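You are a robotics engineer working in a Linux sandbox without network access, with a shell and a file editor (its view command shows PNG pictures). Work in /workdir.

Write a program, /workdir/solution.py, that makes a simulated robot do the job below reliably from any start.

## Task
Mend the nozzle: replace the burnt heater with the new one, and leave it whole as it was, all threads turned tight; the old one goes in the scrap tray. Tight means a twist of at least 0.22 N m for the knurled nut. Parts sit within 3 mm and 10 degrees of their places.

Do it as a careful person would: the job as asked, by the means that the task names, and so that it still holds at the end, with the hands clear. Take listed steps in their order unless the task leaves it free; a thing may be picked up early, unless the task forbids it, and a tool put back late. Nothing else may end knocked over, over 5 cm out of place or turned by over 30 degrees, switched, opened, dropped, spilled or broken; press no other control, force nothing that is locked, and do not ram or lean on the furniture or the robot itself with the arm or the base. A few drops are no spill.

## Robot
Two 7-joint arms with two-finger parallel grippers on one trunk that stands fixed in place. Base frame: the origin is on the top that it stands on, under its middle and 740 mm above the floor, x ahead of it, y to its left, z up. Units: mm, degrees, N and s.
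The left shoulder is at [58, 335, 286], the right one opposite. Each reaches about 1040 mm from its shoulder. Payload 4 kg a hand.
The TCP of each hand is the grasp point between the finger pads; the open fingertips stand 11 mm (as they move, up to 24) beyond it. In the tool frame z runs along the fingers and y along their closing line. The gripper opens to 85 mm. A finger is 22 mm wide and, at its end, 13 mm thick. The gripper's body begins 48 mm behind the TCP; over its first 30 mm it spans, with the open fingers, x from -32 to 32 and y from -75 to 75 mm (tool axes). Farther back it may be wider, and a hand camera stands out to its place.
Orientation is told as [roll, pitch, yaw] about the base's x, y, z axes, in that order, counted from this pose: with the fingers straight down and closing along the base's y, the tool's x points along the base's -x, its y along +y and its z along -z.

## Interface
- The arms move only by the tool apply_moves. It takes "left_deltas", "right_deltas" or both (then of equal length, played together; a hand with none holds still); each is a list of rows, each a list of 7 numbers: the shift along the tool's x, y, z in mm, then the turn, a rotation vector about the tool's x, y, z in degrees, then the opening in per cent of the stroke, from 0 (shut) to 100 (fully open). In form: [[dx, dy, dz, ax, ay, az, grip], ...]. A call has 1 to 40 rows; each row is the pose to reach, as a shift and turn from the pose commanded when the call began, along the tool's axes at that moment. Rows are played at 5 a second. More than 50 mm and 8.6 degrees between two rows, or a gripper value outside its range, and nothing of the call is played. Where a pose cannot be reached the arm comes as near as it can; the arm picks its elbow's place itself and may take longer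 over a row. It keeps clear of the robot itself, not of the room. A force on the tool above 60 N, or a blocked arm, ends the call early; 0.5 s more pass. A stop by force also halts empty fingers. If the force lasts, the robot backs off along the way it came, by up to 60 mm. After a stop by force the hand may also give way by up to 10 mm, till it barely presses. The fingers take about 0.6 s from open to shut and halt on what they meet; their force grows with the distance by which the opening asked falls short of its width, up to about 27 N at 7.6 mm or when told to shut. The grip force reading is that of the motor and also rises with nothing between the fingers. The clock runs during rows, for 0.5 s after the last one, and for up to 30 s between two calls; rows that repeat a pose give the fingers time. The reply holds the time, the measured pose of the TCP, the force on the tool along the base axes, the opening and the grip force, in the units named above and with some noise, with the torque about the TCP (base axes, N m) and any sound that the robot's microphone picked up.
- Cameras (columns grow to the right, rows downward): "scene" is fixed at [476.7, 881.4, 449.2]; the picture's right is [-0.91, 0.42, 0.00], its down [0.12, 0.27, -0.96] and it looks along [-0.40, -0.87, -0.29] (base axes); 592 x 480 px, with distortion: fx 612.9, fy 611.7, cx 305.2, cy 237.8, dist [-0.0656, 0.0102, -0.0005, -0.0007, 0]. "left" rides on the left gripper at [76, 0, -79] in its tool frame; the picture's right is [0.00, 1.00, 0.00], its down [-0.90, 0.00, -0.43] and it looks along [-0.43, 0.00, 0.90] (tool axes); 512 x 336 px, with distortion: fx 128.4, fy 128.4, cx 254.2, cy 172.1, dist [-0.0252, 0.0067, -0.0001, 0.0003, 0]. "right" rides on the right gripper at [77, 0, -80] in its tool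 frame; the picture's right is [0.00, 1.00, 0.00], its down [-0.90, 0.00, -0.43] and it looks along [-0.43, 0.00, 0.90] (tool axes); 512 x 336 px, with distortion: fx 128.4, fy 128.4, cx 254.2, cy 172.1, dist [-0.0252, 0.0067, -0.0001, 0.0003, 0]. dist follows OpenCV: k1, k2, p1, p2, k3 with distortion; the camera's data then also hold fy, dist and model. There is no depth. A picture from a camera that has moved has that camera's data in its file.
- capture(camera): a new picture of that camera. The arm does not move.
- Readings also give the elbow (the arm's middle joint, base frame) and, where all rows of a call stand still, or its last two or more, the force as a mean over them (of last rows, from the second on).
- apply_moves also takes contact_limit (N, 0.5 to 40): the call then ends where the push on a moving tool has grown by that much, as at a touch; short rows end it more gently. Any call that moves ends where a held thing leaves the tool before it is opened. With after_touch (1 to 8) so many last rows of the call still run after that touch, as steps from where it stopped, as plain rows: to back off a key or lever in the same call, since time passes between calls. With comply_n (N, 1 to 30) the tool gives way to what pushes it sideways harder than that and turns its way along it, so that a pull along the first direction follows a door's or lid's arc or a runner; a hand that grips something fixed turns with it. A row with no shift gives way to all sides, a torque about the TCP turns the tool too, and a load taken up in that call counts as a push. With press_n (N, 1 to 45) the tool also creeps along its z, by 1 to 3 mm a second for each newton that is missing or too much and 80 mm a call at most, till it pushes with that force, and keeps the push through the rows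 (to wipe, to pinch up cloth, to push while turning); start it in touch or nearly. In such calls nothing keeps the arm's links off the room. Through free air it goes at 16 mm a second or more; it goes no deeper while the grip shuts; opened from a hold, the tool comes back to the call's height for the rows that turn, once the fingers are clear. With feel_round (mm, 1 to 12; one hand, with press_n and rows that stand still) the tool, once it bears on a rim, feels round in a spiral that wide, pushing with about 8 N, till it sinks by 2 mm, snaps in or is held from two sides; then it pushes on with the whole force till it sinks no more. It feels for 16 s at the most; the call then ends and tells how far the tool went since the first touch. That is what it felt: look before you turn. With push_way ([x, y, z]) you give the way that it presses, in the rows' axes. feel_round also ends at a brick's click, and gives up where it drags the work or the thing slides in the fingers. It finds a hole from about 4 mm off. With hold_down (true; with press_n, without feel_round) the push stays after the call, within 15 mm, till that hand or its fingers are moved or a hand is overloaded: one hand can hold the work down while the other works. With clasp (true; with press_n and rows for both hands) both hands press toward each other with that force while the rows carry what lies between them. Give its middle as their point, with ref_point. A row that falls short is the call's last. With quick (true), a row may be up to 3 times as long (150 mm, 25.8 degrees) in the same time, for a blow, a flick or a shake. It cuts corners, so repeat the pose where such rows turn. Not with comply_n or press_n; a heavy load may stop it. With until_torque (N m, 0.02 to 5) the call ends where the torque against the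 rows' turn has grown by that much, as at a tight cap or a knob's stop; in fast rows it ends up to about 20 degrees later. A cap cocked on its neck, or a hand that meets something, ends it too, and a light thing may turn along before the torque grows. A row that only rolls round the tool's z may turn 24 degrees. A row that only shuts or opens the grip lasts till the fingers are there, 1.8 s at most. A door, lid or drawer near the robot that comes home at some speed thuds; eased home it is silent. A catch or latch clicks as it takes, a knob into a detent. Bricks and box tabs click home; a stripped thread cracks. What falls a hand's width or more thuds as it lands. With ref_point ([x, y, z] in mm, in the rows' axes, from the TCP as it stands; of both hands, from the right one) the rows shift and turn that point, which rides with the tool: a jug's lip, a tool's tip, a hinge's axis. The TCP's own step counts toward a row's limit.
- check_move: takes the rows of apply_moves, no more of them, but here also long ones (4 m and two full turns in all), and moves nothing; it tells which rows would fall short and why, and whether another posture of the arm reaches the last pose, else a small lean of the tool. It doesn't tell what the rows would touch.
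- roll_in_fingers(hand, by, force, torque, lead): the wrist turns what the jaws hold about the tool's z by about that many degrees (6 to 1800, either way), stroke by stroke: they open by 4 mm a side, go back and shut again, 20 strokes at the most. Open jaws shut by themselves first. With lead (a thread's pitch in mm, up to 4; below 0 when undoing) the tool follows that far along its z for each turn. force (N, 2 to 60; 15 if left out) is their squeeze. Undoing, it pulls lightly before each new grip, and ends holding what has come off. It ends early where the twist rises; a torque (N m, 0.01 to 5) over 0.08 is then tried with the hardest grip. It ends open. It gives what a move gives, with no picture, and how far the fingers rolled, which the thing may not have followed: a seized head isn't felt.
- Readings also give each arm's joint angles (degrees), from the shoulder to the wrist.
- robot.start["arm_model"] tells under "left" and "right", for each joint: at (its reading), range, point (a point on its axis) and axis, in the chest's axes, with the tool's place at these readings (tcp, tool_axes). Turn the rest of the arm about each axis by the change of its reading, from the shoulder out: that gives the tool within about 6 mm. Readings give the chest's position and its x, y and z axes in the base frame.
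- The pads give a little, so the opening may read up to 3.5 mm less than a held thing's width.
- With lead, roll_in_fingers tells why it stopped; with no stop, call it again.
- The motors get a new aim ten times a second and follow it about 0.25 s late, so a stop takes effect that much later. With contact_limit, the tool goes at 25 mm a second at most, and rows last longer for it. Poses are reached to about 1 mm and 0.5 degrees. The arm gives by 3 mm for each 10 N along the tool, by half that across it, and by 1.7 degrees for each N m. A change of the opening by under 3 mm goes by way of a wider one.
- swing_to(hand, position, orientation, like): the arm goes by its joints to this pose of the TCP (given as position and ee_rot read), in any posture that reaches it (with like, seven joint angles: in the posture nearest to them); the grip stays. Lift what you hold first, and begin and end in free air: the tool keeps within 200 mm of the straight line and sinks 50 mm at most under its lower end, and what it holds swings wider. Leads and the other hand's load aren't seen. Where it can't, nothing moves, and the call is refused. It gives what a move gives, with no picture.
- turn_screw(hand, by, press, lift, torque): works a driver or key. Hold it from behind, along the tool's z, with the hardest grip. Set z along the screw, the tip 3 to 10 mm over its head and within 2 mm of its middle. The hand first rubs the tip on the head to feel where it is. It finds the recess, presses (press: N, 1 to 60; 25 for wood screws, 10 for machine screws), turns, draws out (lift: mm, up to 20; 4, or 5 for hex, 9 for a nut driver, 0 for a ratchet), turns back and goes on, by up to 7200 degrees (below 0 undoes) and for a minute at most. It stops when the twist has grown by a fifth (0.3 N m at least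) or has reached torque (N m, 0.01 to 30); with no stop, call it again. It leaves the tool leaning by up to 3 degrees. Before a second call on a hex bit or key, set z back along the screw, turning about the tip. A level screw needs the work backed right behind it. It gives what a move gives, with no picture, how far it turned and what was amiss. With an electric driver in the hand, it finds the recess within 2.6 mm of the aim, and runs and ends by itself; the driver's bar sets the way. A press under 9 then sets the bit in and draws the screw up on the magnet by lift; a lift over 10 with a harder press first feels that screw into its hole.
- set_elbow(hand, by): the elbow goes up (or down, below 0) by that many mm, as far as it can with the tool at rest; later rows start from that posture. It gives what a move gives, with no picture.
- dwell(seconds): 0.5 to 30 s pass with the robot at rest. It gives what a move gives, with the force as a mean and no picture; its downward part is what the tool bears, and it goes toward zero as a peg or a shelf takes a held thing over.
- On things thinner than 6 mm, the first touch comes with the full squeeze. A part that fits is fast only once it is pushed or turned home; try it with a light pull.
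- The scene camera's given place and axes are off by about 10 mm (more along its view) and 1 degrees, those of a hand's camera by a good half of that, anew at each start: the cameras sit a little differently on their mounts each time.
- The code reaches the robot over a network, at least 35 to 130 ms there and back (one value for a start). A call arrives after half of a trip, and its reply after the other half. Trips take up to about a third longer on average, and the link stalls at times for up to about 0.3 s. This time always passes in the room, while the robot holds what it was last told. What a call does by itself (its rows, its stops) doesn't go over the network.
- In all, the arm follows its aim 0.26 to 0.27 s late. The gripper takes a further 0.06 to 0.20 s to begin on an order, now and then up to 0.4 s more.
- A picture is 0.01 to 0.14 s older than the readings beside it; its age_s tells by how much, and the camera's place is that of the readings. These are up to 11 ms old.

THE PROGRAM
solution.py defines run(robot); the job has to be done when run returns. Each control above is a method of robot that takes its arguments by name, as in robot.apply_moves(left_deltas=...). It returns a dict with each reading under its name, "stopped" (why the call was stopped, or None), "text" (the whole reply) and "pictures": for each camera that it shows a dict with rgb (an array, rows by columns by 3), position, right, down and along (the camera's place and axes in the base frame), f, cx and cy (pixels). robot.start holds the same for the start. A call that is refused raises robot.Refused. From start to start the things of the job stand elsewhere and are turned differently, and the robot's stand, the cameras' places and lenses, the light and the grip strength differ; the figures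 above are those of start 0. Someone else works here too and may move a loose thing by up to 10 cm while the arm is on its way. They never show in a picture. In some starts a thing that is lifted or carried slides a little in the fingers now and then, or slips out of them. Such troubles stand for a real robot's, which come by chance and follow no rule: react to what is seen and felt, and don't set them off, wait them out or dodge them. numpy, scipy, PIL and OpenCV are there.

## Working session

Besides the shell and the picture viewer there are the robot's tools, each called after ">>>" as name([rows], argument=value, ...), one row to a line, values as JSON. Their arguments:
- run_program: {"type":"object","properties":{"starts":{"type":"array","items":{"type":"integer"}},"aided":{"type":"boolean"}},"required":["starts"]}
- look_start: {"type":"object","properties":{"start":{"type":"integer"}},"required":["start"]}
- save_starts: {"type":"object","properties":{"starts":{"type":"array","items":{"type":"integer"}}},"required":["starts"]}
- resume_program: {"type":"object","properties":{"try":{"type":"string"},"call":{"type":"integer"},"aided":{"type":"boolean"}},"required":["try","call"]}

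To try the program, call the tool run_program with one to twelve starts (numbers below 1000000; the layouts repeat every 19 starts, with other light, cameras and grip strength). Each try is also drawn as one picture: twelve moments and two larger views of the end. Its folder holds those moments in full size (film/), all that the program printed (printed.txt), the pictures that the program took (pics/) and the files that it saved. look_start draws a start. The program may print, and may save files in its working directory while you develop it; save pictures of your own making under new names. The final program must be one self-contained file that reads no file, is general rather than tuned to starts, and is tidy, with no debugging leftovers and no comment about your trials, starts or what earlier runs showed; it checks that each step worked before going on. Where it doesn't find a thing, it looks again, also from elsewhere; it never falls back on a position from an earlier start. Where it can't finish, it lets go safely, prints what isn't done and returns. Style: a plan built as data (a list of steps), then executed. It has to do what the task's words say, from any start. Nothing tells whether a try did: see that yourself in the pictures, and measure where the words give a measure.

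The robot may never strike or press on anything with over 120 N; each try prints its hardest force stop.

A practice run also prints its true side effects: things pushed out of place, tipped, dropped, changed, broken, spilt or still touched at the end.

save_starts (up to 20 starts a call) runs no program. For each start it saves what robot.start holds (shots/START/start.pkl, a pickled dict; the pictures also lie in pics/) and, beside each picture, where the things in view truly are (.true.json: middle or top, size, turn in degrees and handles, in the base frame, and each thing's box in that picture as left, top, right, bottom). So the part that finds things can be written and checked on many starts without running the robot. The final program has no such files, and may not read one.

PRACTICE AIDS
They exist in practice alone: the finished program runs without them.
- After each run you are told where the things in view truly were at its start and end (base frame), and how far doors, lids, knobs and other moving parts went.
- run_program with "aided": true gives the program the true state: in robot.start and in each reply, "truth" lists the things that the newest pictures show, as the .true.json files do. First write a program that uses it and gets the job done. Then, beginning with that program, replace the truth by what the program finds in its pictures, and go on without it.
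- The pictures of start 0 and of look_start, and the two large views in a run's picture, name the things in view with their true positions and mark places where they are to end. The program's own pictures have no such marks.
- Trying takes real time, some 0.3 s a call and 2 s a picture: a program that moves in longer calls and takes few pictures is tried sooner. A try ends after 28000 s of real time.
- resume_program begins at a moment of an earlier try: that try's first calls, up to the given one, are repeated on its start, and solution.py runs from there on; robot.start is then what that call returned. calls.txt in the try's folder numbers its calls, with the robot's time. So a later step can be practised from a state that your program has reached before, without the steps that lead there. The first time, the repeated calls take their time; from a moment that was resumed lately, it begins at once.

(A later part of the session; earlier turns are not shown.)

>>> run_program(starts=[1,2,3,4,5,6,7,8,9,10], aided=true)

```text
start 1: the program ran to its end; ended at 64 s after 32 calls; force stops 0; side effects: none; picture: runs/013_start1/film.png
truly, at the start (base frame, mm): heater middle [197.0, -363.0, 25.0], turned -19.0 degrees; heat guard middle [170.0, -150.0, 80.0], turned -90.0 degrees; clamp ring middle [170.0, -150.0, 115.0], turned -90.0 degrees; knurled nut middle [170.0, -150.0, 126.0], turned -90.0 degrees; burnt heater middle [158.0, -150.0, 75.0], turned -90.0 degrees; scrap tray top [150.0, 130.0, 4.0], turned -93.0 degrees; leaflet middle [411.0, -65.0, 133.0], turned -91.0 degrees
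truly, at the end (base frame, mm): heater middle [197.0, -363.0, 25.0], turned -19.0 degrees; heat guard middle [170.0, -150.0, 80.0], turned -90.0 degrees; clamp ring middle [170.0, -150.0, 115.0], turned -90.0 degrees; knurled nut middle [170.0, -150.0, 126.0], turned -90.0 degrees; scrap tray top [150.0, 130.0, 4.0], turned -93.0 degrees; leaflet middle [411.0, -65.0, 133.0], turned -91.0 degrees; scrap tray middle [150.0, 130.0, 15.0], turned -93.0 degrees

start 2: the program ran to its end; ended at 65 s after 32 calls; force stops 0; side effects: none; picture: runs/013_start2/film.png
truly, at the start (base frame, mm): heater middle [55.0, -498.0, 25.0], turned -82.0 degrees; heat guard middle [170.0, -250.0, 80.0], turned -90.0 degrees; clamp ring middle [170.0, -250.0, 115.0], turned -90.0 degrees; knurled nut middle [170.0, -250.0, 126.0], turned -90.0 degrees; burnt heater middle [158.0, -250.0, 75.0], turned -90.0 degrees; scrap tray top [150.0, 30.0, 4.0], turned -93.0 degrees; leaflet middle [387.0, -261.0, 133.0], turned -89.0 degrees; resin remover can middle [595.0, 130.0, 91.0], turned -78.0 degrees; scrap tray middle [150.0, 30.0, 15.0], turned -93.0 degrees
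truly, at the end (base frame, mm): heater middle [55.0, -498.0, 25.0], turned -82.0 degrees; heat guard middle [170.0, -250.0, 80.0], turned -90.0 degrees; clamp ring middle [170.0, -250.0, 115.0], turned -90.0 degrees; knurled nut middle [170.0, -250.0, 126.0], turned -90.0 degrees; burnt heater middle [158.0, -250.0, 75.0], turned -90.0 degrees; scrap tray top [150.0, 30.0, 4.0], turned -93.0 degrees; leaflet middle [387.0, -261.0, 133.0], turned -89.0 degrees; scrap tray middle [150.0, 30.0, 15.0], turned -93.0 degrees

start 3: the program ran to its end; ended at 66 s after 32 calls; force stops 0; side effects: none; picture: runs/013_start3/film.png
truly, at the start (base frame, mm): heater middle [41.0, -173.0, 25.0], turned -24.0 degrees; heat guard middle [170.0, -250.0, 80.0], turned -90.0 degrees; clamp ring middle [170.0, -250.0, 115.0], turned -90.0 degrees; knurled nut middle [170.0, -250.0, 126.0], turned -90.0 degrees; burnt heater middle [158.0, -250.0, 75.0], turned -90.0 degrees; scrap tray top [150.0, 30.0, 4.0], turned -93.0 degrees; leaflet middle [442.0, -266.0, 133.0], turned -99.0 degrees; resin remover can middle [595.0, 130.0, 91.0], turned -78.0 degrees
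truly, at the end (base frame, mm): heater middle [41.0, -173.0, 25.0], turned -24.0 degrees; heat guard middle [170.0, -250.0, 80.0], turned -90.0 degrees; clamp ring middle [170.0, -250.0, 115.0], turned -90.0 degrees; knurled nut middle [170.0, -250.0, 126.0], turned -90.0 degrees; burnt heater middle [158.0, -250.0, 75.0], turned -90.0 degrees; scrap tray top [150.0, 30.0, 4.0], turned -93.0 degrees; leaflet middle [442.0, -266.0, 133.0], turned -99.0 degrees; scrap tray middle [150.0, 30.0, 15.0], turned -93.0 degrees

start 4: the program ran to its end; ended at 61 s after 32 calls; force stops 0; side effects: none; picture: runs/013_start4/film.png
truly, at the start (base frame, mm): heater middle [33.0, -206.0, 25.0], turned 161.0 degrees; heat guard middle [170.0, -150.0, 80.0], turned -90.0 degrees; clamp ring middle [170.0, -150.0, 115.0], turned -90.0 degrees; knurled nut middle [170.0, -150.0, 126.0], turned -90.0 degrees; burnt heater middle [158.0, -150.0, 75.0], turned -90.0 degrees; scrap tray top [150.0, 130.0, 4.0], turned -93.0 degrees; leaflet middle [397.0, -192.0, 133.0], turned -93.0 degrees
truly, at the end (base frame, mm): heater middle [33.0, -206.0, 25.0], turned 161.0 degrees; heat guard middle [170.0, -150.0, 80.0], turned -90.0 degrees; clamp ring middle [170.0, -150.0, 115.0], turned -90.0 degrees; knurled nut middle [170.0, -150.0, 126.0], turned -90.0 degrees; burnt heater middle [158.0, -150.0, 75.0], turned -90.0 degrees; scrap tray top [150.0, 130.0, 4.0], turned -93.0 degrees; leaflet middle [397.0, -192.0, 133.0], turned -93.0 degrees; scrap tray middle [150.0, 130.0, 15.0], turned -93.0 degrees

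start 5: the program ran to its end; ended at 62 s after 32 calls; force stops 0; side effects: none; picture: runs/013_start5/film.png
truly, at the start (base frame, mm): heater middle [318.0, -136.0, 25.0], turned 57.0 degrees; heat guard middle [170.0, -150.0, 80.0], turned -90.0 degrees; clamp ring middle [170.0, -150.0, 115.0], turned -90.0 degrees; knurled nut middle [170.0, -150.0, 126.0], turned -90.0 degrees; burnt heater middle [158.0, -150.0, 75.0], turned -90.0 degrees; scrap tray top [150.0, 130.0, 4.0], turned -93.0 degrees; leaflet middle [519.0, -203.0, 133.0], turned -83.0 degrees; resin remover can middle [595.0, 230.0, 91.0], turned -78.0 degrees
truly, at the end (base frame, mm): heater middle [318.0, -136.0, 25.0], turned 57.0 degrees; heat guard middle [170.0, -150.0, 80.0], turned -90.0 degrees; clamp ring middle [170.0, -150.0, 115.0], turned -90.0 degrees; knurled nut middle [170.0, -150.0, 126.0], turned -90.0 degrees; scrap tray top [150.0, 130.0, 4.0], turned -93.0 degrees; leaflet middle [519.0, -203.0, 133.0], turned -83.0 degrees; scrap tray middle [150.0, 130.0, 15.0], turned -93.0 degrees

start 6: the program ran to its end; ended at 63 s after 32 calls; force stops 0; side effects: none; picture: runs/013_start6/film.png
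truly, at the start (base frame, mm): heater middle [192.0, 312.0, 25.0], turned -40.0 degrees; heat guard middle [130.0, 150.0, 80.0], turned 90.0 degrees; clamp ring middle [130.0, 150.0, 115.0], turned 90.0 degrees; knurled nut middle [130.0, 150.0, 126.0], turned 90.0 degrees; burnt heater middle [142.0, 150.0, 75.0], turned 90.0 degrees; scrap tray top [150.0, -130.0, 4.0], turned 87.0 degrees; scrap tray middle [150.0, -130.0, 15.0], turned 87.0 degrees
truly, at the end (base frame, mm): heater middle [192.0, 312.0, 25.0], turned -40.0 degrees; heat guard middle [130.0, 150.0, 80.0], turned 90.0 degrees; clamp ring middle [130.0, 150.0, 115.0], turned 90.0 degrees; knurled nut middle [130.0, 150.0, 126.0], turned 90.0 degrees; burnt heater middle [142.0, 150.0, 75.0], turned 90.0 degrees; scrap tray top [150.0, -130.0, 4.0], turned 87.0 degrees; scrap tray middle [150.0, -130.0, 15.0], turned 87.0 degrees; leaflet middle [-185.0, 152.0, 133.0], turned 86.0 degrees

start 7: the program ran to its end; ended at 60 s after 32 calls; force stops 0; side effects: none; picture: runs/013_start7/film.png
truly, at the start (base frame, mm): heater middle [219.0, 216.0, 25.0], turned -99.0 degrees; heat guard middle [130.0, 100.0, 80.0], turned 90.0 degrees; clamp ring middle [130.0, 100.0, 115.0], turned 90.0 degrees; knurled nut middle [130.0, 100.0, 126.0], turned 90.0 degrees; burnt heater middle [142.0, 100.0, 75.0], turned 90.0 degrees; scrap tray top [150.0, -180.0, 4.0], turned 87.0 degrees
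truly, at the end (base frame, mm): heater middle [219.0, 216.0, 25.0], turned -99.0 degrees; heat guard middle [130.0, 100.0, 80.0], turned 90.0 degrees; clamp ring middle [130.0, 100.0, 115.0], turned 90.0 degrees; knurled nut middle [130.0, 100.0, 126.0], turned 90.0 degrees; burnt heater middle [142.0, 100.0, 75.0], turned 90.0 degrees; scrap tray top [150.0, -180.0, 4.0], turned 87.0 degrees; scrap tray middle [150.0, -180.0, 15.0], turned 87.0 degrees; leaflet middle [-196.0, 120.0, 133.0], turned 101.0 degrees

start 8: the program ran to its end; ended at 65 s after 32 calls; force stops 0; side effects: none; picture: runs/013_start8/film.png
truly, at the start (base frame, mm): heater middle [106.0, 26.0, 25.0], turned -134.0 degrees; heat guard middle [170.0, 250.0, 80.0], turned -90.0 degrees; clamp ring middle [170.0, 250.0, 115.0], turned -90.0 degrees; knurled nut middle [170.0, 250.0, 126.0], turned -90.0 degrees; burnt heater middle [158.0, 250.0, 75.0], turned -90.0 degrees; scrap tray top [150.0, 530.0, 4.0], turned -93.0 degrees; leaflet middle [494.0, 342.0, 133.0], turned -74.0 degrees; resin remover can middle [595.0, 630.0, 91.0], turned -78.0 degrees; scrap tray middle [150.0, 530.0, 15.0], turned -93.0 degrees
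truly, at the end (base frame, mm): heater middle [106.0, 26.0, 25.0], turned -134.0 degrees; heat guard middle [170.0, 250.0, 80.0], turned -90.0 degrees; clamp ring middle [170.0, 250.0, 115.0], turned -90.0 degrees; knurled nut middle [170.0, 250.0, 126.0], turned -90.0 degrees; burnt heater middle [158.0, 250.0, 75.0], turned -90.0 degrees; scrap tray top [150.0, 530.0, 4.0], turned -93.0 degrees; leaflet middle [494.0, 342.0, 133.0], turned -74.0 degrees; scrap tray middle [150.0, 530.0, 15.0], turned -93.0 degrees

start 9: the program ran to its end; ended at 65 s after 32 calls; force stops 0; side effects: none; picture: runs/013_start9/film.png
truly, at the start (base frame, mm): heater middle [72.0, 104.0, 25.0], turned 134.0 degrees; heat guard middle [170.0, 250.0, 80.0], turned -90.0 degrees; clamp ring middle [170.0, 250.0, 115.0], turned -90.0 degrees; knurled nut middle [170.0, 250.0, 126.0], turned -90.0 degrees; burnt heater middle [158.0, 250.0, 75.0], turned -90.0 degrees; scrap tray top [150.0, 530.0, 4.0], turned -93.0 degrees; leaflet middle [410.0, 283.0, 133.0], turned -89.0 degrees; resin remover can middle [595.0, 630.0, 91.0], turned -78.0 degrees
truly, at the end (base frame, mm): heater middle [72.0, 104.0, 25.0], turned 134.0 degrees; heat guard middle [170.0, 250.0, 80.0], turned -90.0 degrees; clamp ring middle [170.0, 250.0, 115.0], turned -90.0 degrees; knurled nut middle [170.0, 250.0, 126.0], turned -90.0 degrees; burnt heater middle [158.0, 250.0, 75.0], turned -90.0 degrees; scrap tray top [150.0, 530.0, 4.0], turned -93.0 degrees; leaflet middle [410.0, 283.0, 133.0], turned -89.0 degrees; scrap tray middle [150.0, 530.0, 15.0], turned -93.0 degrees

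start 10: the program ran to its end; ended at 60 s after 32 calls; force stops 0; side effects: none; picture: runs/013_start10/film.png
truly, at the start (base frame, mm): heater middle [178.0, 289.0, 25.0], turned -127.0 degrees; heat guard middle [80.0, 100.0, 80.0], turned 90.0 degrees; clamp ring middle [80.0, 100.0, 115.0], turned 90.0 degrees; knurled nut middle [80.0, 100.0, 126.0], turned 90.0 degrees; burnt heater middle [92.0, 100.0, 75.0], turned 90.0 degrees; scrap tray top [100.0, -180.0, 4.0], turned 87.0 degrees
truly, at the end (base frame, mm): heater middle [178.0, 289.0, 25.0], turned -127.0 degrees; heat guard middle [80.0, 100.0, 80.0], turned 90.0 degrees; clamp ring middle [80.0, 100.0, 115.0], turned 90.0 degrees; knurled nut middle [80.0, 100.0, 126.0], turned 90.0 degrees; burnt heater middle [92.0, 100.0, 75.0], turned 90.0 degrees; scrap tray top [100.0, -180.0, 4.0], turned 87.0 degrees; scrap tray middle [100.0, -180.0, 15.0], turned 87.0 degrees; leaflet middle [-221.0, 90.0, 133.0], turned 109.0 degrees
```

>>> run_program(starts=[11,12,13,14,15,17], aided=true)

```text
start 11: the program ran to its end; ended at 60 s after 32 calls; force stops 0; side effects: none; picture: runs/014_start11/film.png
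truly, at the start (base frame, mm): heater middle [105.0, -234.0, 25.0], turned 46.0 degrees; heat guard middle [120.0, -100.0, 80.0], turned -90.0 degrees; clamp ring middle [120.0, -100.0, 115.0], turned -90.0 degrees; knurled nut middle [120.0, -100.0, 126.0], turned -90.0 degrees; burnt heater middle [108.0, -100.0, 75.0], turned -90.0 degrees; scrap tray top [100.0, 180.0, 4.0], turned -93.0 degrees; leaflet middle [344.0, -180.0, 133.0], turned -75.0 degrees
truly, at the end (base frame, mm): heater middle [105.0, -234.0, 25.0], turned 46.0 degrees; heat guard middle [120.0, -100.0, 80.0], turned -90.0 degrees; clamp ring middle [120.0, -100.0, 115.0], turned -90.0 degrees; knurled nut middle [120.0, -100.0, 126.0], turned -90.0 degrees; scrap tray top [100.0, 180.0, 4.0], turned -93.0 degrees; leaflet middle [344.0, -180.0, 133.0], turned -75.0 degrees; scrap tray middle [100.0, 180.0, 15.0], turned -93.0 degrees

start 12: the program ran to its end; ended at 60 s after 32 calls; force stops 0; side effects: none; picture: runs/014_start12/film.png
truly, at the start (base frame, mm): heater middle [202.0, 128.0, 25.0], turned 153.0 degrees; heat guard middle [80.0, 150.0, 80.0], turned 90.0 degrees; clamp ring middle [80.0, 150.0, 115.0], turned 90.0 degrees; knurled nut middle [80.0, 150.0, 126.0], turned 90.0 degrees; burnt heater middle [92.0, 150.0, 75.0], turned 90.0 degrees; scrap tray top [100.0, -130.0, 4.0], turned 87.0 degrees
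truly, at the end (base frame, mm): heater middle [202.0, 128.0, 25.0], turned 153.0 degrees; heat guard middle [80.0, 150.0, 80.0], turned 90.0 degrees; clamp ring middle [80.0, 150.0, 115.0], turned 90.0 degrees; knurled nut middle [80.0, 150.0, 126.0], turned 90.0 degrees; burnt heater middle [92.0, 150.0, 75.0], turned 90.0 degrees; scrap tray top [100.0, -130.0, 4.0], turned 87.0 degrees; scrap tray middle [100.0, -130.0, 15.0], turned 87.0 degrees; leaflet middle [-192.0, 276.0, 133.0], turned 107.0 degrees

start 13: the program ran to its end; ended at 64 s after 32 calls; force stops 0; side effects: none; picture: runs/014_start13/film.png
truly, at the start (base frame, mm): heater middle [171.0, 355.0, 25.0], turned -155.0 degrees; heat guard middle [130.0, 200.0, 80.0], turned 90.0 degrees; clamp ring middle [130.0, 200.0, 115.0], turned 90.0 degrees; knurled nut middle [130.0, 200.0, 126.0], turned 90.0 degrees; burnt heater middle [142.0, 200.0, 75.0], turned 90.0 degrees; scrap tray top [150.0, -80.0, 4.0], turned 87.0 degrees; scrap tray middle [150.0, -80.0, 15.0], turned 87.0 degrees
truly, at the end (base frame, mm): heater middle [171.0, 355.0, 25.0], turned -155.0 degrees; heat guard middle [130.0, 200.0, 80.0], turned 90.0 degrees; clamp ring middle [130.0, 200.0, 115.0], turned 90.0 degrees; knurled nut middle [130.0, 200.0, 126.0], turned 90.0 degrees; burnt heater middle [142.0, 200.0, 75.0], turned 90.0 degrees; scrap tray top [150.0, -80.0, 4.0], turned 87.0 degrees; scrap tray middle [150.0, -80.0, 15.0], turned 87.0 degrees; leaflet middle [-221.0, 85.0, 133.0], turned 91.0 degrees

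start 14: the program ran to its end; ended at 65 s after 32 calls; force stops 0; side effects: none; picture: runs/014_start14/film.png
truly, at the start (base frame, mm): heater middle [135.0, -548.0, 25.0], turned -22.0 degrees; heat guard middle [170.0, -250.0, 80.0], turned -90.0 degrees; clamp ring middle [170.0, -250.0, 115.0], turned -90.0 degrees; knurled nut middle [170.0, -250.0, 126.0], turned -90.0 degrees; scrap tray top [150.0, 30.0, 4.0], turned -93.0 degrees; leaflet middle [383.0, -387.0, 133.0], turned -87.0 degrees; resin remover can middle [595.0, 130.0, 91.0], turned -78.0 degrees
truly, at the end (base frame, mm): heater middle [135.0, -548.0, 25.0], turned -22.0 degrees; heat guard middle [170.0, -250.0, 80.0], turned -90.0 degrees; clamp ring middle [170.0, -250.0, 115.0], turned -90.0 degrees; knurled nut middle [170.0, -250.0, 126.0], turned -90.0 degrees; scrap tray top [150.0, 30.0, 4.0], turned -93.0 degrees; leaflet middle [383.0, -387.0, 133.0], turned -87.0 degrees; scrap tray middle [150.0, 30.0, 15.0], turned -93.0 degrees

start 15: the program ran to its end; ended at 59 s after 32 calls; force stops 0; side effects: none; picture: runs/014_start15/film.png
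truly, at the start (base frame, mm): heater middle [32.0, -197.0, 25.0], turned -70.0 degrees; heat guard middle [120.0, -100.0, 80.0], turned -90.0 degrees; clamp ring middle [120.0, -100.0, 115.0], turned -90.0 degrees; knurled nut middle [120.0, -100.0, 126.0], turned -90.0 degrees; burnt heater middle [108.0, -100.0, 75.0], turned -90.0 degrees; scrap tray top [100.0, 180.0, 4.0], turned -93.0 degrees; leaflet middle [343.0, -181.0, 133.0], turned -72.0 degrees
truly, at the end (base frame, mm): heater middle [32.0, -197.0, 25.0], turned -70.0 degrees; heat guard middle [120.0, -100.0, 80.0], turned -90.0 degrees; clamp ring middle [120.0, -100.0, 115.0], turned -90.0 degrees; knurled nut middle [120.0, -100.0, 126.0], turned -90.0 degrees; burnt heater middle [108.0, -100.0, 75.0], turned -90.0 degrees; scrap tray top [100.0, 180.0, 4.0], turned -93.0 degrees; leaflet middle [343.0, -181.0, 133.0], turned -72.0 degrees; scrap tray middle [100.0, 180.0, 15.0], turned -93.0 degrees

start 17: the program ran to its end; ended at 60 s after 32 calls; force stops 0; side effects: none; picture: runs/014_start17/film.png
truly, at the start (base frame, mm): heater middle [156.0, -241.0, 25.0], turned -24.0 degrees; heat guard middle [120.0, -100.0, 80.0], turned -90.0 degrees; clamp ring middle [120.0, -100.0, 115.0], turned -90.0 degrees; knurled nut middle [120.0, -100.0, 126.0], turned -90.0 degrees; burnt heater middle [108.0, -100.0, 75.0], turned -90.0 degrees; scrap tray top [100.0, 180.0, 4.0], turned -93.0 degrees; leaflet middle [412.0, -119.0, 133.0], turned -70.0 degrees
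truly, at the end (base frame, mm): heater middle [156.0, -241.0, 25.0], turned -24.0 degrees; heat guard middle [120.0, -100.0, 80.0], turned -90.0 degrees; clamp ring middle [120.0, -100.0, 115.0], turned -90.0 degrees; knurled nut middle [120.0, -100.0, 126.0], turned -90.0 degrees; burnt heater middle [108.0, -100.0, 75.0], turned -90.0 degrees; scrap tray top [100.0, 180.0, 4.0], turned -93.0 degrees; leaflet middle [412.0, -119.0, 133.0], turned -70.0 degrees; scrap tray middle [100.0, 180.0, 15.0], turned -93.0 degrees
```

```bash
cd /workdir; grep -e REFUSED -e check -e False -e STOP -e short runs/01[34]*/log.txt | cut -c1-200
```

```text
runs/013_start2/log.txt:   #21 check left hand would fall short: row 6, 7, 8, 9, 10, 11, 12, 13, 14, 15, 16, 17, 18, 19, 20, 21, 22, 23,  ...  17, 18, 19, 20, 21, 22, 23, 24, 25 (row 6: the arm would 
runs/013_start2/log.txt:   #22 REFUSED swing_to it found no way there; nothing moved
runs/013_start2/log.txt:swing False
runs/013_start2/log.txt:   #24 check left hand would fall short: row 5, 6, 7, 8, 9, 10, 11, 12, 13, 14, 15, 16, 17, 18, 19, 20, 21, 22, 2 ...  24, 25, 26, 27, 28, 29, 30, 31, 32 (row 5: the arm would 
runs/013_start3/log.txt:   #21 check left hand would fall short: row 6, 7, 8, 9, 10, 11, 12, 13, 14, 15, 16, 17, 18, 19, 20, 21, 22, 23,  ...  17, 18, 19, 20, 21, 22, 23, 24, 25 (row 6: the arm would 
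runs/013_start8/log.txt:   #24 check right hand would fall short: row 4, 5, 6, 7, 8, 9, 10, 11, 12, 13, 14, 15, 16, 17, 18, 19, 20, 21, 2 ...  17, 18, 19, 20, 21, 22, 23, 24, 25 (row 4: the arm would 
runs/013_start8/log.txt:   #27 check right hand would fall short: row 5, 6, 7, 8, 9, 10, 11, 12, 13, 14, 15, 16 (row 5: the arm would mee ... short by 1.0 mm and 8.0 degrees; no clear posture reaches 
runs/013_start8/log.txt:   #28 REFUSED swing_to it found no way there; nothing moved
runs/013_start8/log.txt:swing False
runs/013_start9/log.txt:   #24 check right hand would fall short: row 4, 5, 6, 7, 8, 9, 10, 11, 12, 13, 14, 15, 16, 17, 18, 19, 20, 21, 2 ...  17, 18, 19, 20, 21, 22, 23, 24, 25 (row 4: the arm would 
runs/013_start9/log.txt:   #27 check right hand would fall short: row 5, 6, 7, 8, 9, 10, 11, 12, 13, 14, 15, 16 (row 5: the arm would mee ... short by 1.0 mm and 8.0 degrees; no clear posture reaches 
runs/013_start9/log.txt:   #28 REFUSED swing_to it found no way there; nothing moved
runs/013_start9/log.txt:swing False
runs/014_start14/log.txt:   #21 check left hand would fall short: row 6, 7, 8, 9, 10, 11, 12, 13, 14, 15, 16, 17, 18, 19, 20, 21, 22, 23,  ...  17, 18, 19, 20, 21, 22, 23, 24, 25 (row 6: the arm would
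```

```bash
cd /workdir && ls -R src dev && cat src/a_geom.py
```

```text
dev:
base.py
cam.py
e1.py
e2.py
e3.py
e4.py
e5.py
e6.py
e7.py
e8.py
e9.py
logx.py
mont.py
ov.py

src:
a_geom.py
d_arm.py
"""Mend the nozzle: swap its burnt heater for the new one and put it together again.

Lengths are in mm, angles in degrees, and poses are 4 x 4 matrices in the robot's base frame.
"""
from collections import namedtuple
from dataclasses import dataclass, field

import cv2
import numpy as np
from scipy.spatial.transform import Rotation


class Trouble(Exception):
    """A step did not work out."""


# ---------------------------------------------------------------- geometry

def spin(axis, degrees):
    """Rotation about 'x', 'y' or 'z' as a pose; an array of angles gives an array of poses."""
    angle = np.radians(degrees)
    i, j = {'x': (1, 2), 'y': (2, 0), 'z': (0, 1)}[axis]
    pose = np.tile(np.eye(4), np.shape(angle) + (1, 1))
    pose[..., i, i] = pose[..., j, j] = np.cos(angle)
    pose[..., j, i] = np.sin(angle)
    pose[..., i, j] = -np.sin(angle)
    return pose


def at(x=0.0, y=0.0, z=0.0, yaw=0.0):
    """Upright pose at a point; arrays give an array of poses."""
    x, y, z, yaw = np.broadcast_arrays(x, y, z, yaw)
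    pose = spin('z', yaw)
    pose[..., :3, 3] = np.stack([x, y, z], -1)
    return pose


def twist(step):
    """Pose from a shift and a rotation vector."""
    pose = at(*step[:3])
    pose[:3, :3] = Rotation.from_rotvec(step[3:], degrees=True).as_matrix()
    return pose


def step_between(start, end):
    """Shift and rotation vector that lead from one pose to another, in the first one's axes."""
    relative = np.linalg.inv(start) @ end
    return np.r_[relative[:3, 3], Rotation.from_matrix(relative[:3, :3]).as_rotvec(degrees=True)]


def carry(pose, points):
    """Points given in a pose's frame, in the base frame."""
    return np.asarray(points, float) @ np.swapaxes(pose[..., :3, :3], -1, -2) + pose[..., None, :3, 3]


def place_of(pose):
    return pose[..., :3, 3]


def yaw_of(pose):
    """Heading of a pose, taken from its y axis so that a tilt about that axis leaves it alone."""
    return np.degrees(np.arctan2(-pose[..., 0, 1], pose[..., 1, 1]))


def raised(pose, height):
    return at(z=height) @ pose


def wrap(degrees):
    return (degrees + 180.0) % 360.0 - 180.0


def norm(vectors):
    return np.linalg.norm(vectors, axis=-1)


def unit(vectors):
    return vectors / np.maximum(norm(vectors), 1e-9)[..., None]


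def dot(a, b):
    return np.sum(a * b, -1)


def tool_pose(x, y, z, yaw, tilt=0.0):
    """Tool pointing down, its camera looking towards yaw; tilt leans the wrist that way."""
    return at(x, y, z, yaw) @ spin('y', tilt + 180.0)


def tool_numbers(pose):
    """The inverse of tool_pose."""
    level = spin('z', -yaw_of(pose)) @ pose
    return np.r_[place_of(pose), yaw_of(pose), np.degrees(np.arctan2(-level[0, 2], -level[2, 2]))]


Solid = namedtuple('Solid', 'pose half radius')


def block(pose, low, high):
    low, high = np.array(low, float), np.array(high, float)
    return Solid(pose @ at(*(low + high) / 2), (high - low) / 2, 0.0)


def drum(pose, radius, bottom, top):
    return Solid(pose @ at(z=(bottom + top) / 2), np.array([0, 0, (top - bottom) / 2]), radius)


def rod(start, end, radius):
    start, end = np.array(start, float), np.array(end, float)
    x, y, z = end - start
    pose = at(*start, np.degrees(np.arctan2(y, x))) @ spin('y', np.degrees(np.arctan2(np.hypot(x, y), z)))
    return drum(pose, radius, 0, norm(end - start))


def distance_to(solids, points):
    """Distance from each point to the nearest solid, negative inside."""
    nearest = np.full(np.shape(points)[:-1], 1e4)
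    for solid in solids:
        over = np.abs((points - place_of(solid.pose)) @ solid.pose[:3, :3]) - solid.half
        x, y, z = over[..., 0], over[..., 1], over[..., 2]
        side = np.hypot(np.maximum(x, 0), np.maximum(y, 0)) + np.minimum(np.maximum(x, y), 0) - solid.radius
        gap = np.hypot(np.maximum(side, 0), np.maximum(z, 0)) + np.minimum(np.maximum(side, z), 0)
        nearest = np.minimum(nearest, gap)
    return nearest


# ---------------------------------------------------------------- the robot's body

STROKE = 85.0
UPPER_ARM, FOREARM, HAND = 420.8, 314.3, 309.5
FINGERS_DOWN = spin('y', 180.0)
MAST = [drum(at(), 48, 0, 95), block(at(), (-112, -30, 90), (70, 30, 116)),
        rod((0, 0, 110), (-190, 0, 1000), 19)]


def fingertip(width):
    """How far the fingertips stand beyond the TCP at this opening."""
    return 57.15 * np.sqrt(1 - (width / 114.3 - 0.103) ** 2) - 32.85


def hand_balls(width):
    """Balls (x, y, z, radius) in the tool frame that cover the hand at this opening."""
    tip, half = fingertip(width), width / 2
    finger = [(-5, half + 6, tip - 7, 8), (5, half + 6, tip - 7, 8), (0, half + 6, tip - 20, 13),
              (0, half + 9, tip - 35, 15), (0, half + 16, tip - 52, 19), (0, 50, -62, 23), (52, 22, -168, 26)]
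    body = [(0, 0, -z, 43) for z in (88, 125, 165, 205, 245, 280)]
    cameras = [(82, 0, -90, 22), (55, 0, -108, 14), (-46, 0, -100, 28)]
    return np.array(finger + [(x, -y, z, r) for x, y, z, r in finger] + body + cameras, float)


def posture(shoulder, poses, swivel=0.0):
    """Joint angles, elbows and wrists for tool poses, the elbow swung from upright by swivel."""
    side = np.sign(shoulder[1])
    wrist = place_of(poses) - HAND * poses[..., :3, 2]
    span = norm(wrist - shoulder)[..., None]
    out = (wrist - shoulder) / span
    up = unit(np.array([0, 0, 1.0]) - out[..., 2:] * out)
    up = np.cos(np.radians(swivel)) * up + np.sin(np.radians(swivel)) * np.cross(out, up)
    along = np.clip((UPPER_ARM ** 2 - FOREARM ** 2 + span ** 2) / (2 * span), -UPPER_ARM + 0.01, UPPER_ARM - 0.01)
    upper = along * out + np.sqrt(UPPER_ARM ** 2 - along ** 2) * up
    lower = wrist - shoulder - upper

    def aim(frame, direction, prefer):
        """Roll and bend that point a frame's z along a direction, the roll within 90 degrees of prefer."""
        x, y, z = np.moveaxis(np.einsum('...ji,...j->...i', frame[..., :3, :3], direction), -1, 0)
        roll, bend = np.degrees(np.arctan2(y, x)), np.degrees(np.arctan2(np.hypot(x, y), z))
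        flip = np.abs(wrap(roll - prefer)) > 90 if prefer is not None else False
        roll, bend = wrap(roll + 180 * flip), np.where(flip, -bend, bend)
        return frame @ spin('z', roll) @ spin('y', bend), roll, bend

    frame, q1, q2 = aim(np.eye(4), upper, np.degrees(np.arctan2(out[..., 1], out[..., 0])))
    frame, q3, q4 = aim(frame, lower, None)
    frame, q5, q6 = aim(frame, poses[..., :3, 2], 0.0)
    q7 = wrap(yaw_of(np.swapaxes(frame, -1, -2) @ poses) - 180)
    joints = np.stack([-side * q1, q2, side * q3, q4, side * q5, q6, side * q7], -1)
    return joints, shoulder + upper, wrist


def joint_room(joints):
    """Degrees left to the nearest joint's comfortable limit."""
    limits = np.array([165, 100, 165, 143, 165, 112, 150])
    return np.minimum(np.min(limits - np.abs(joints), -1), joints[..., 3] - 20)


def arm_solids(shoulder, elbow, tool, width):
    """A resting arm as an obstacle."""
    wrist = carry(tool, [(0, 0, -HAND)])[0]
    joints = [drum(at(*point), radius, -radius, radius) for point, radius in ((elbow, 62), (wrist, 52))]
    return joints + [rod(shoulder, elbow, 52), rod(elbow, wrist, 48), drum(tool, 45, -HAND, -48),
                     block(tool, (-62, -75, -185), (105, 75, -45)),
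                     block(tool, (-15, -width / 2 - 25, -50), (15, width / 2 + 25, fingertip(width)))]


def pedestal(shoulder):
    foot = at(*shoulder[:2])
    return [drum(foot, 47, 0, 230), block(foot, (-56, -26, 0), (0, 26, 135)), drum(foot, 59, 230, 330)]
```

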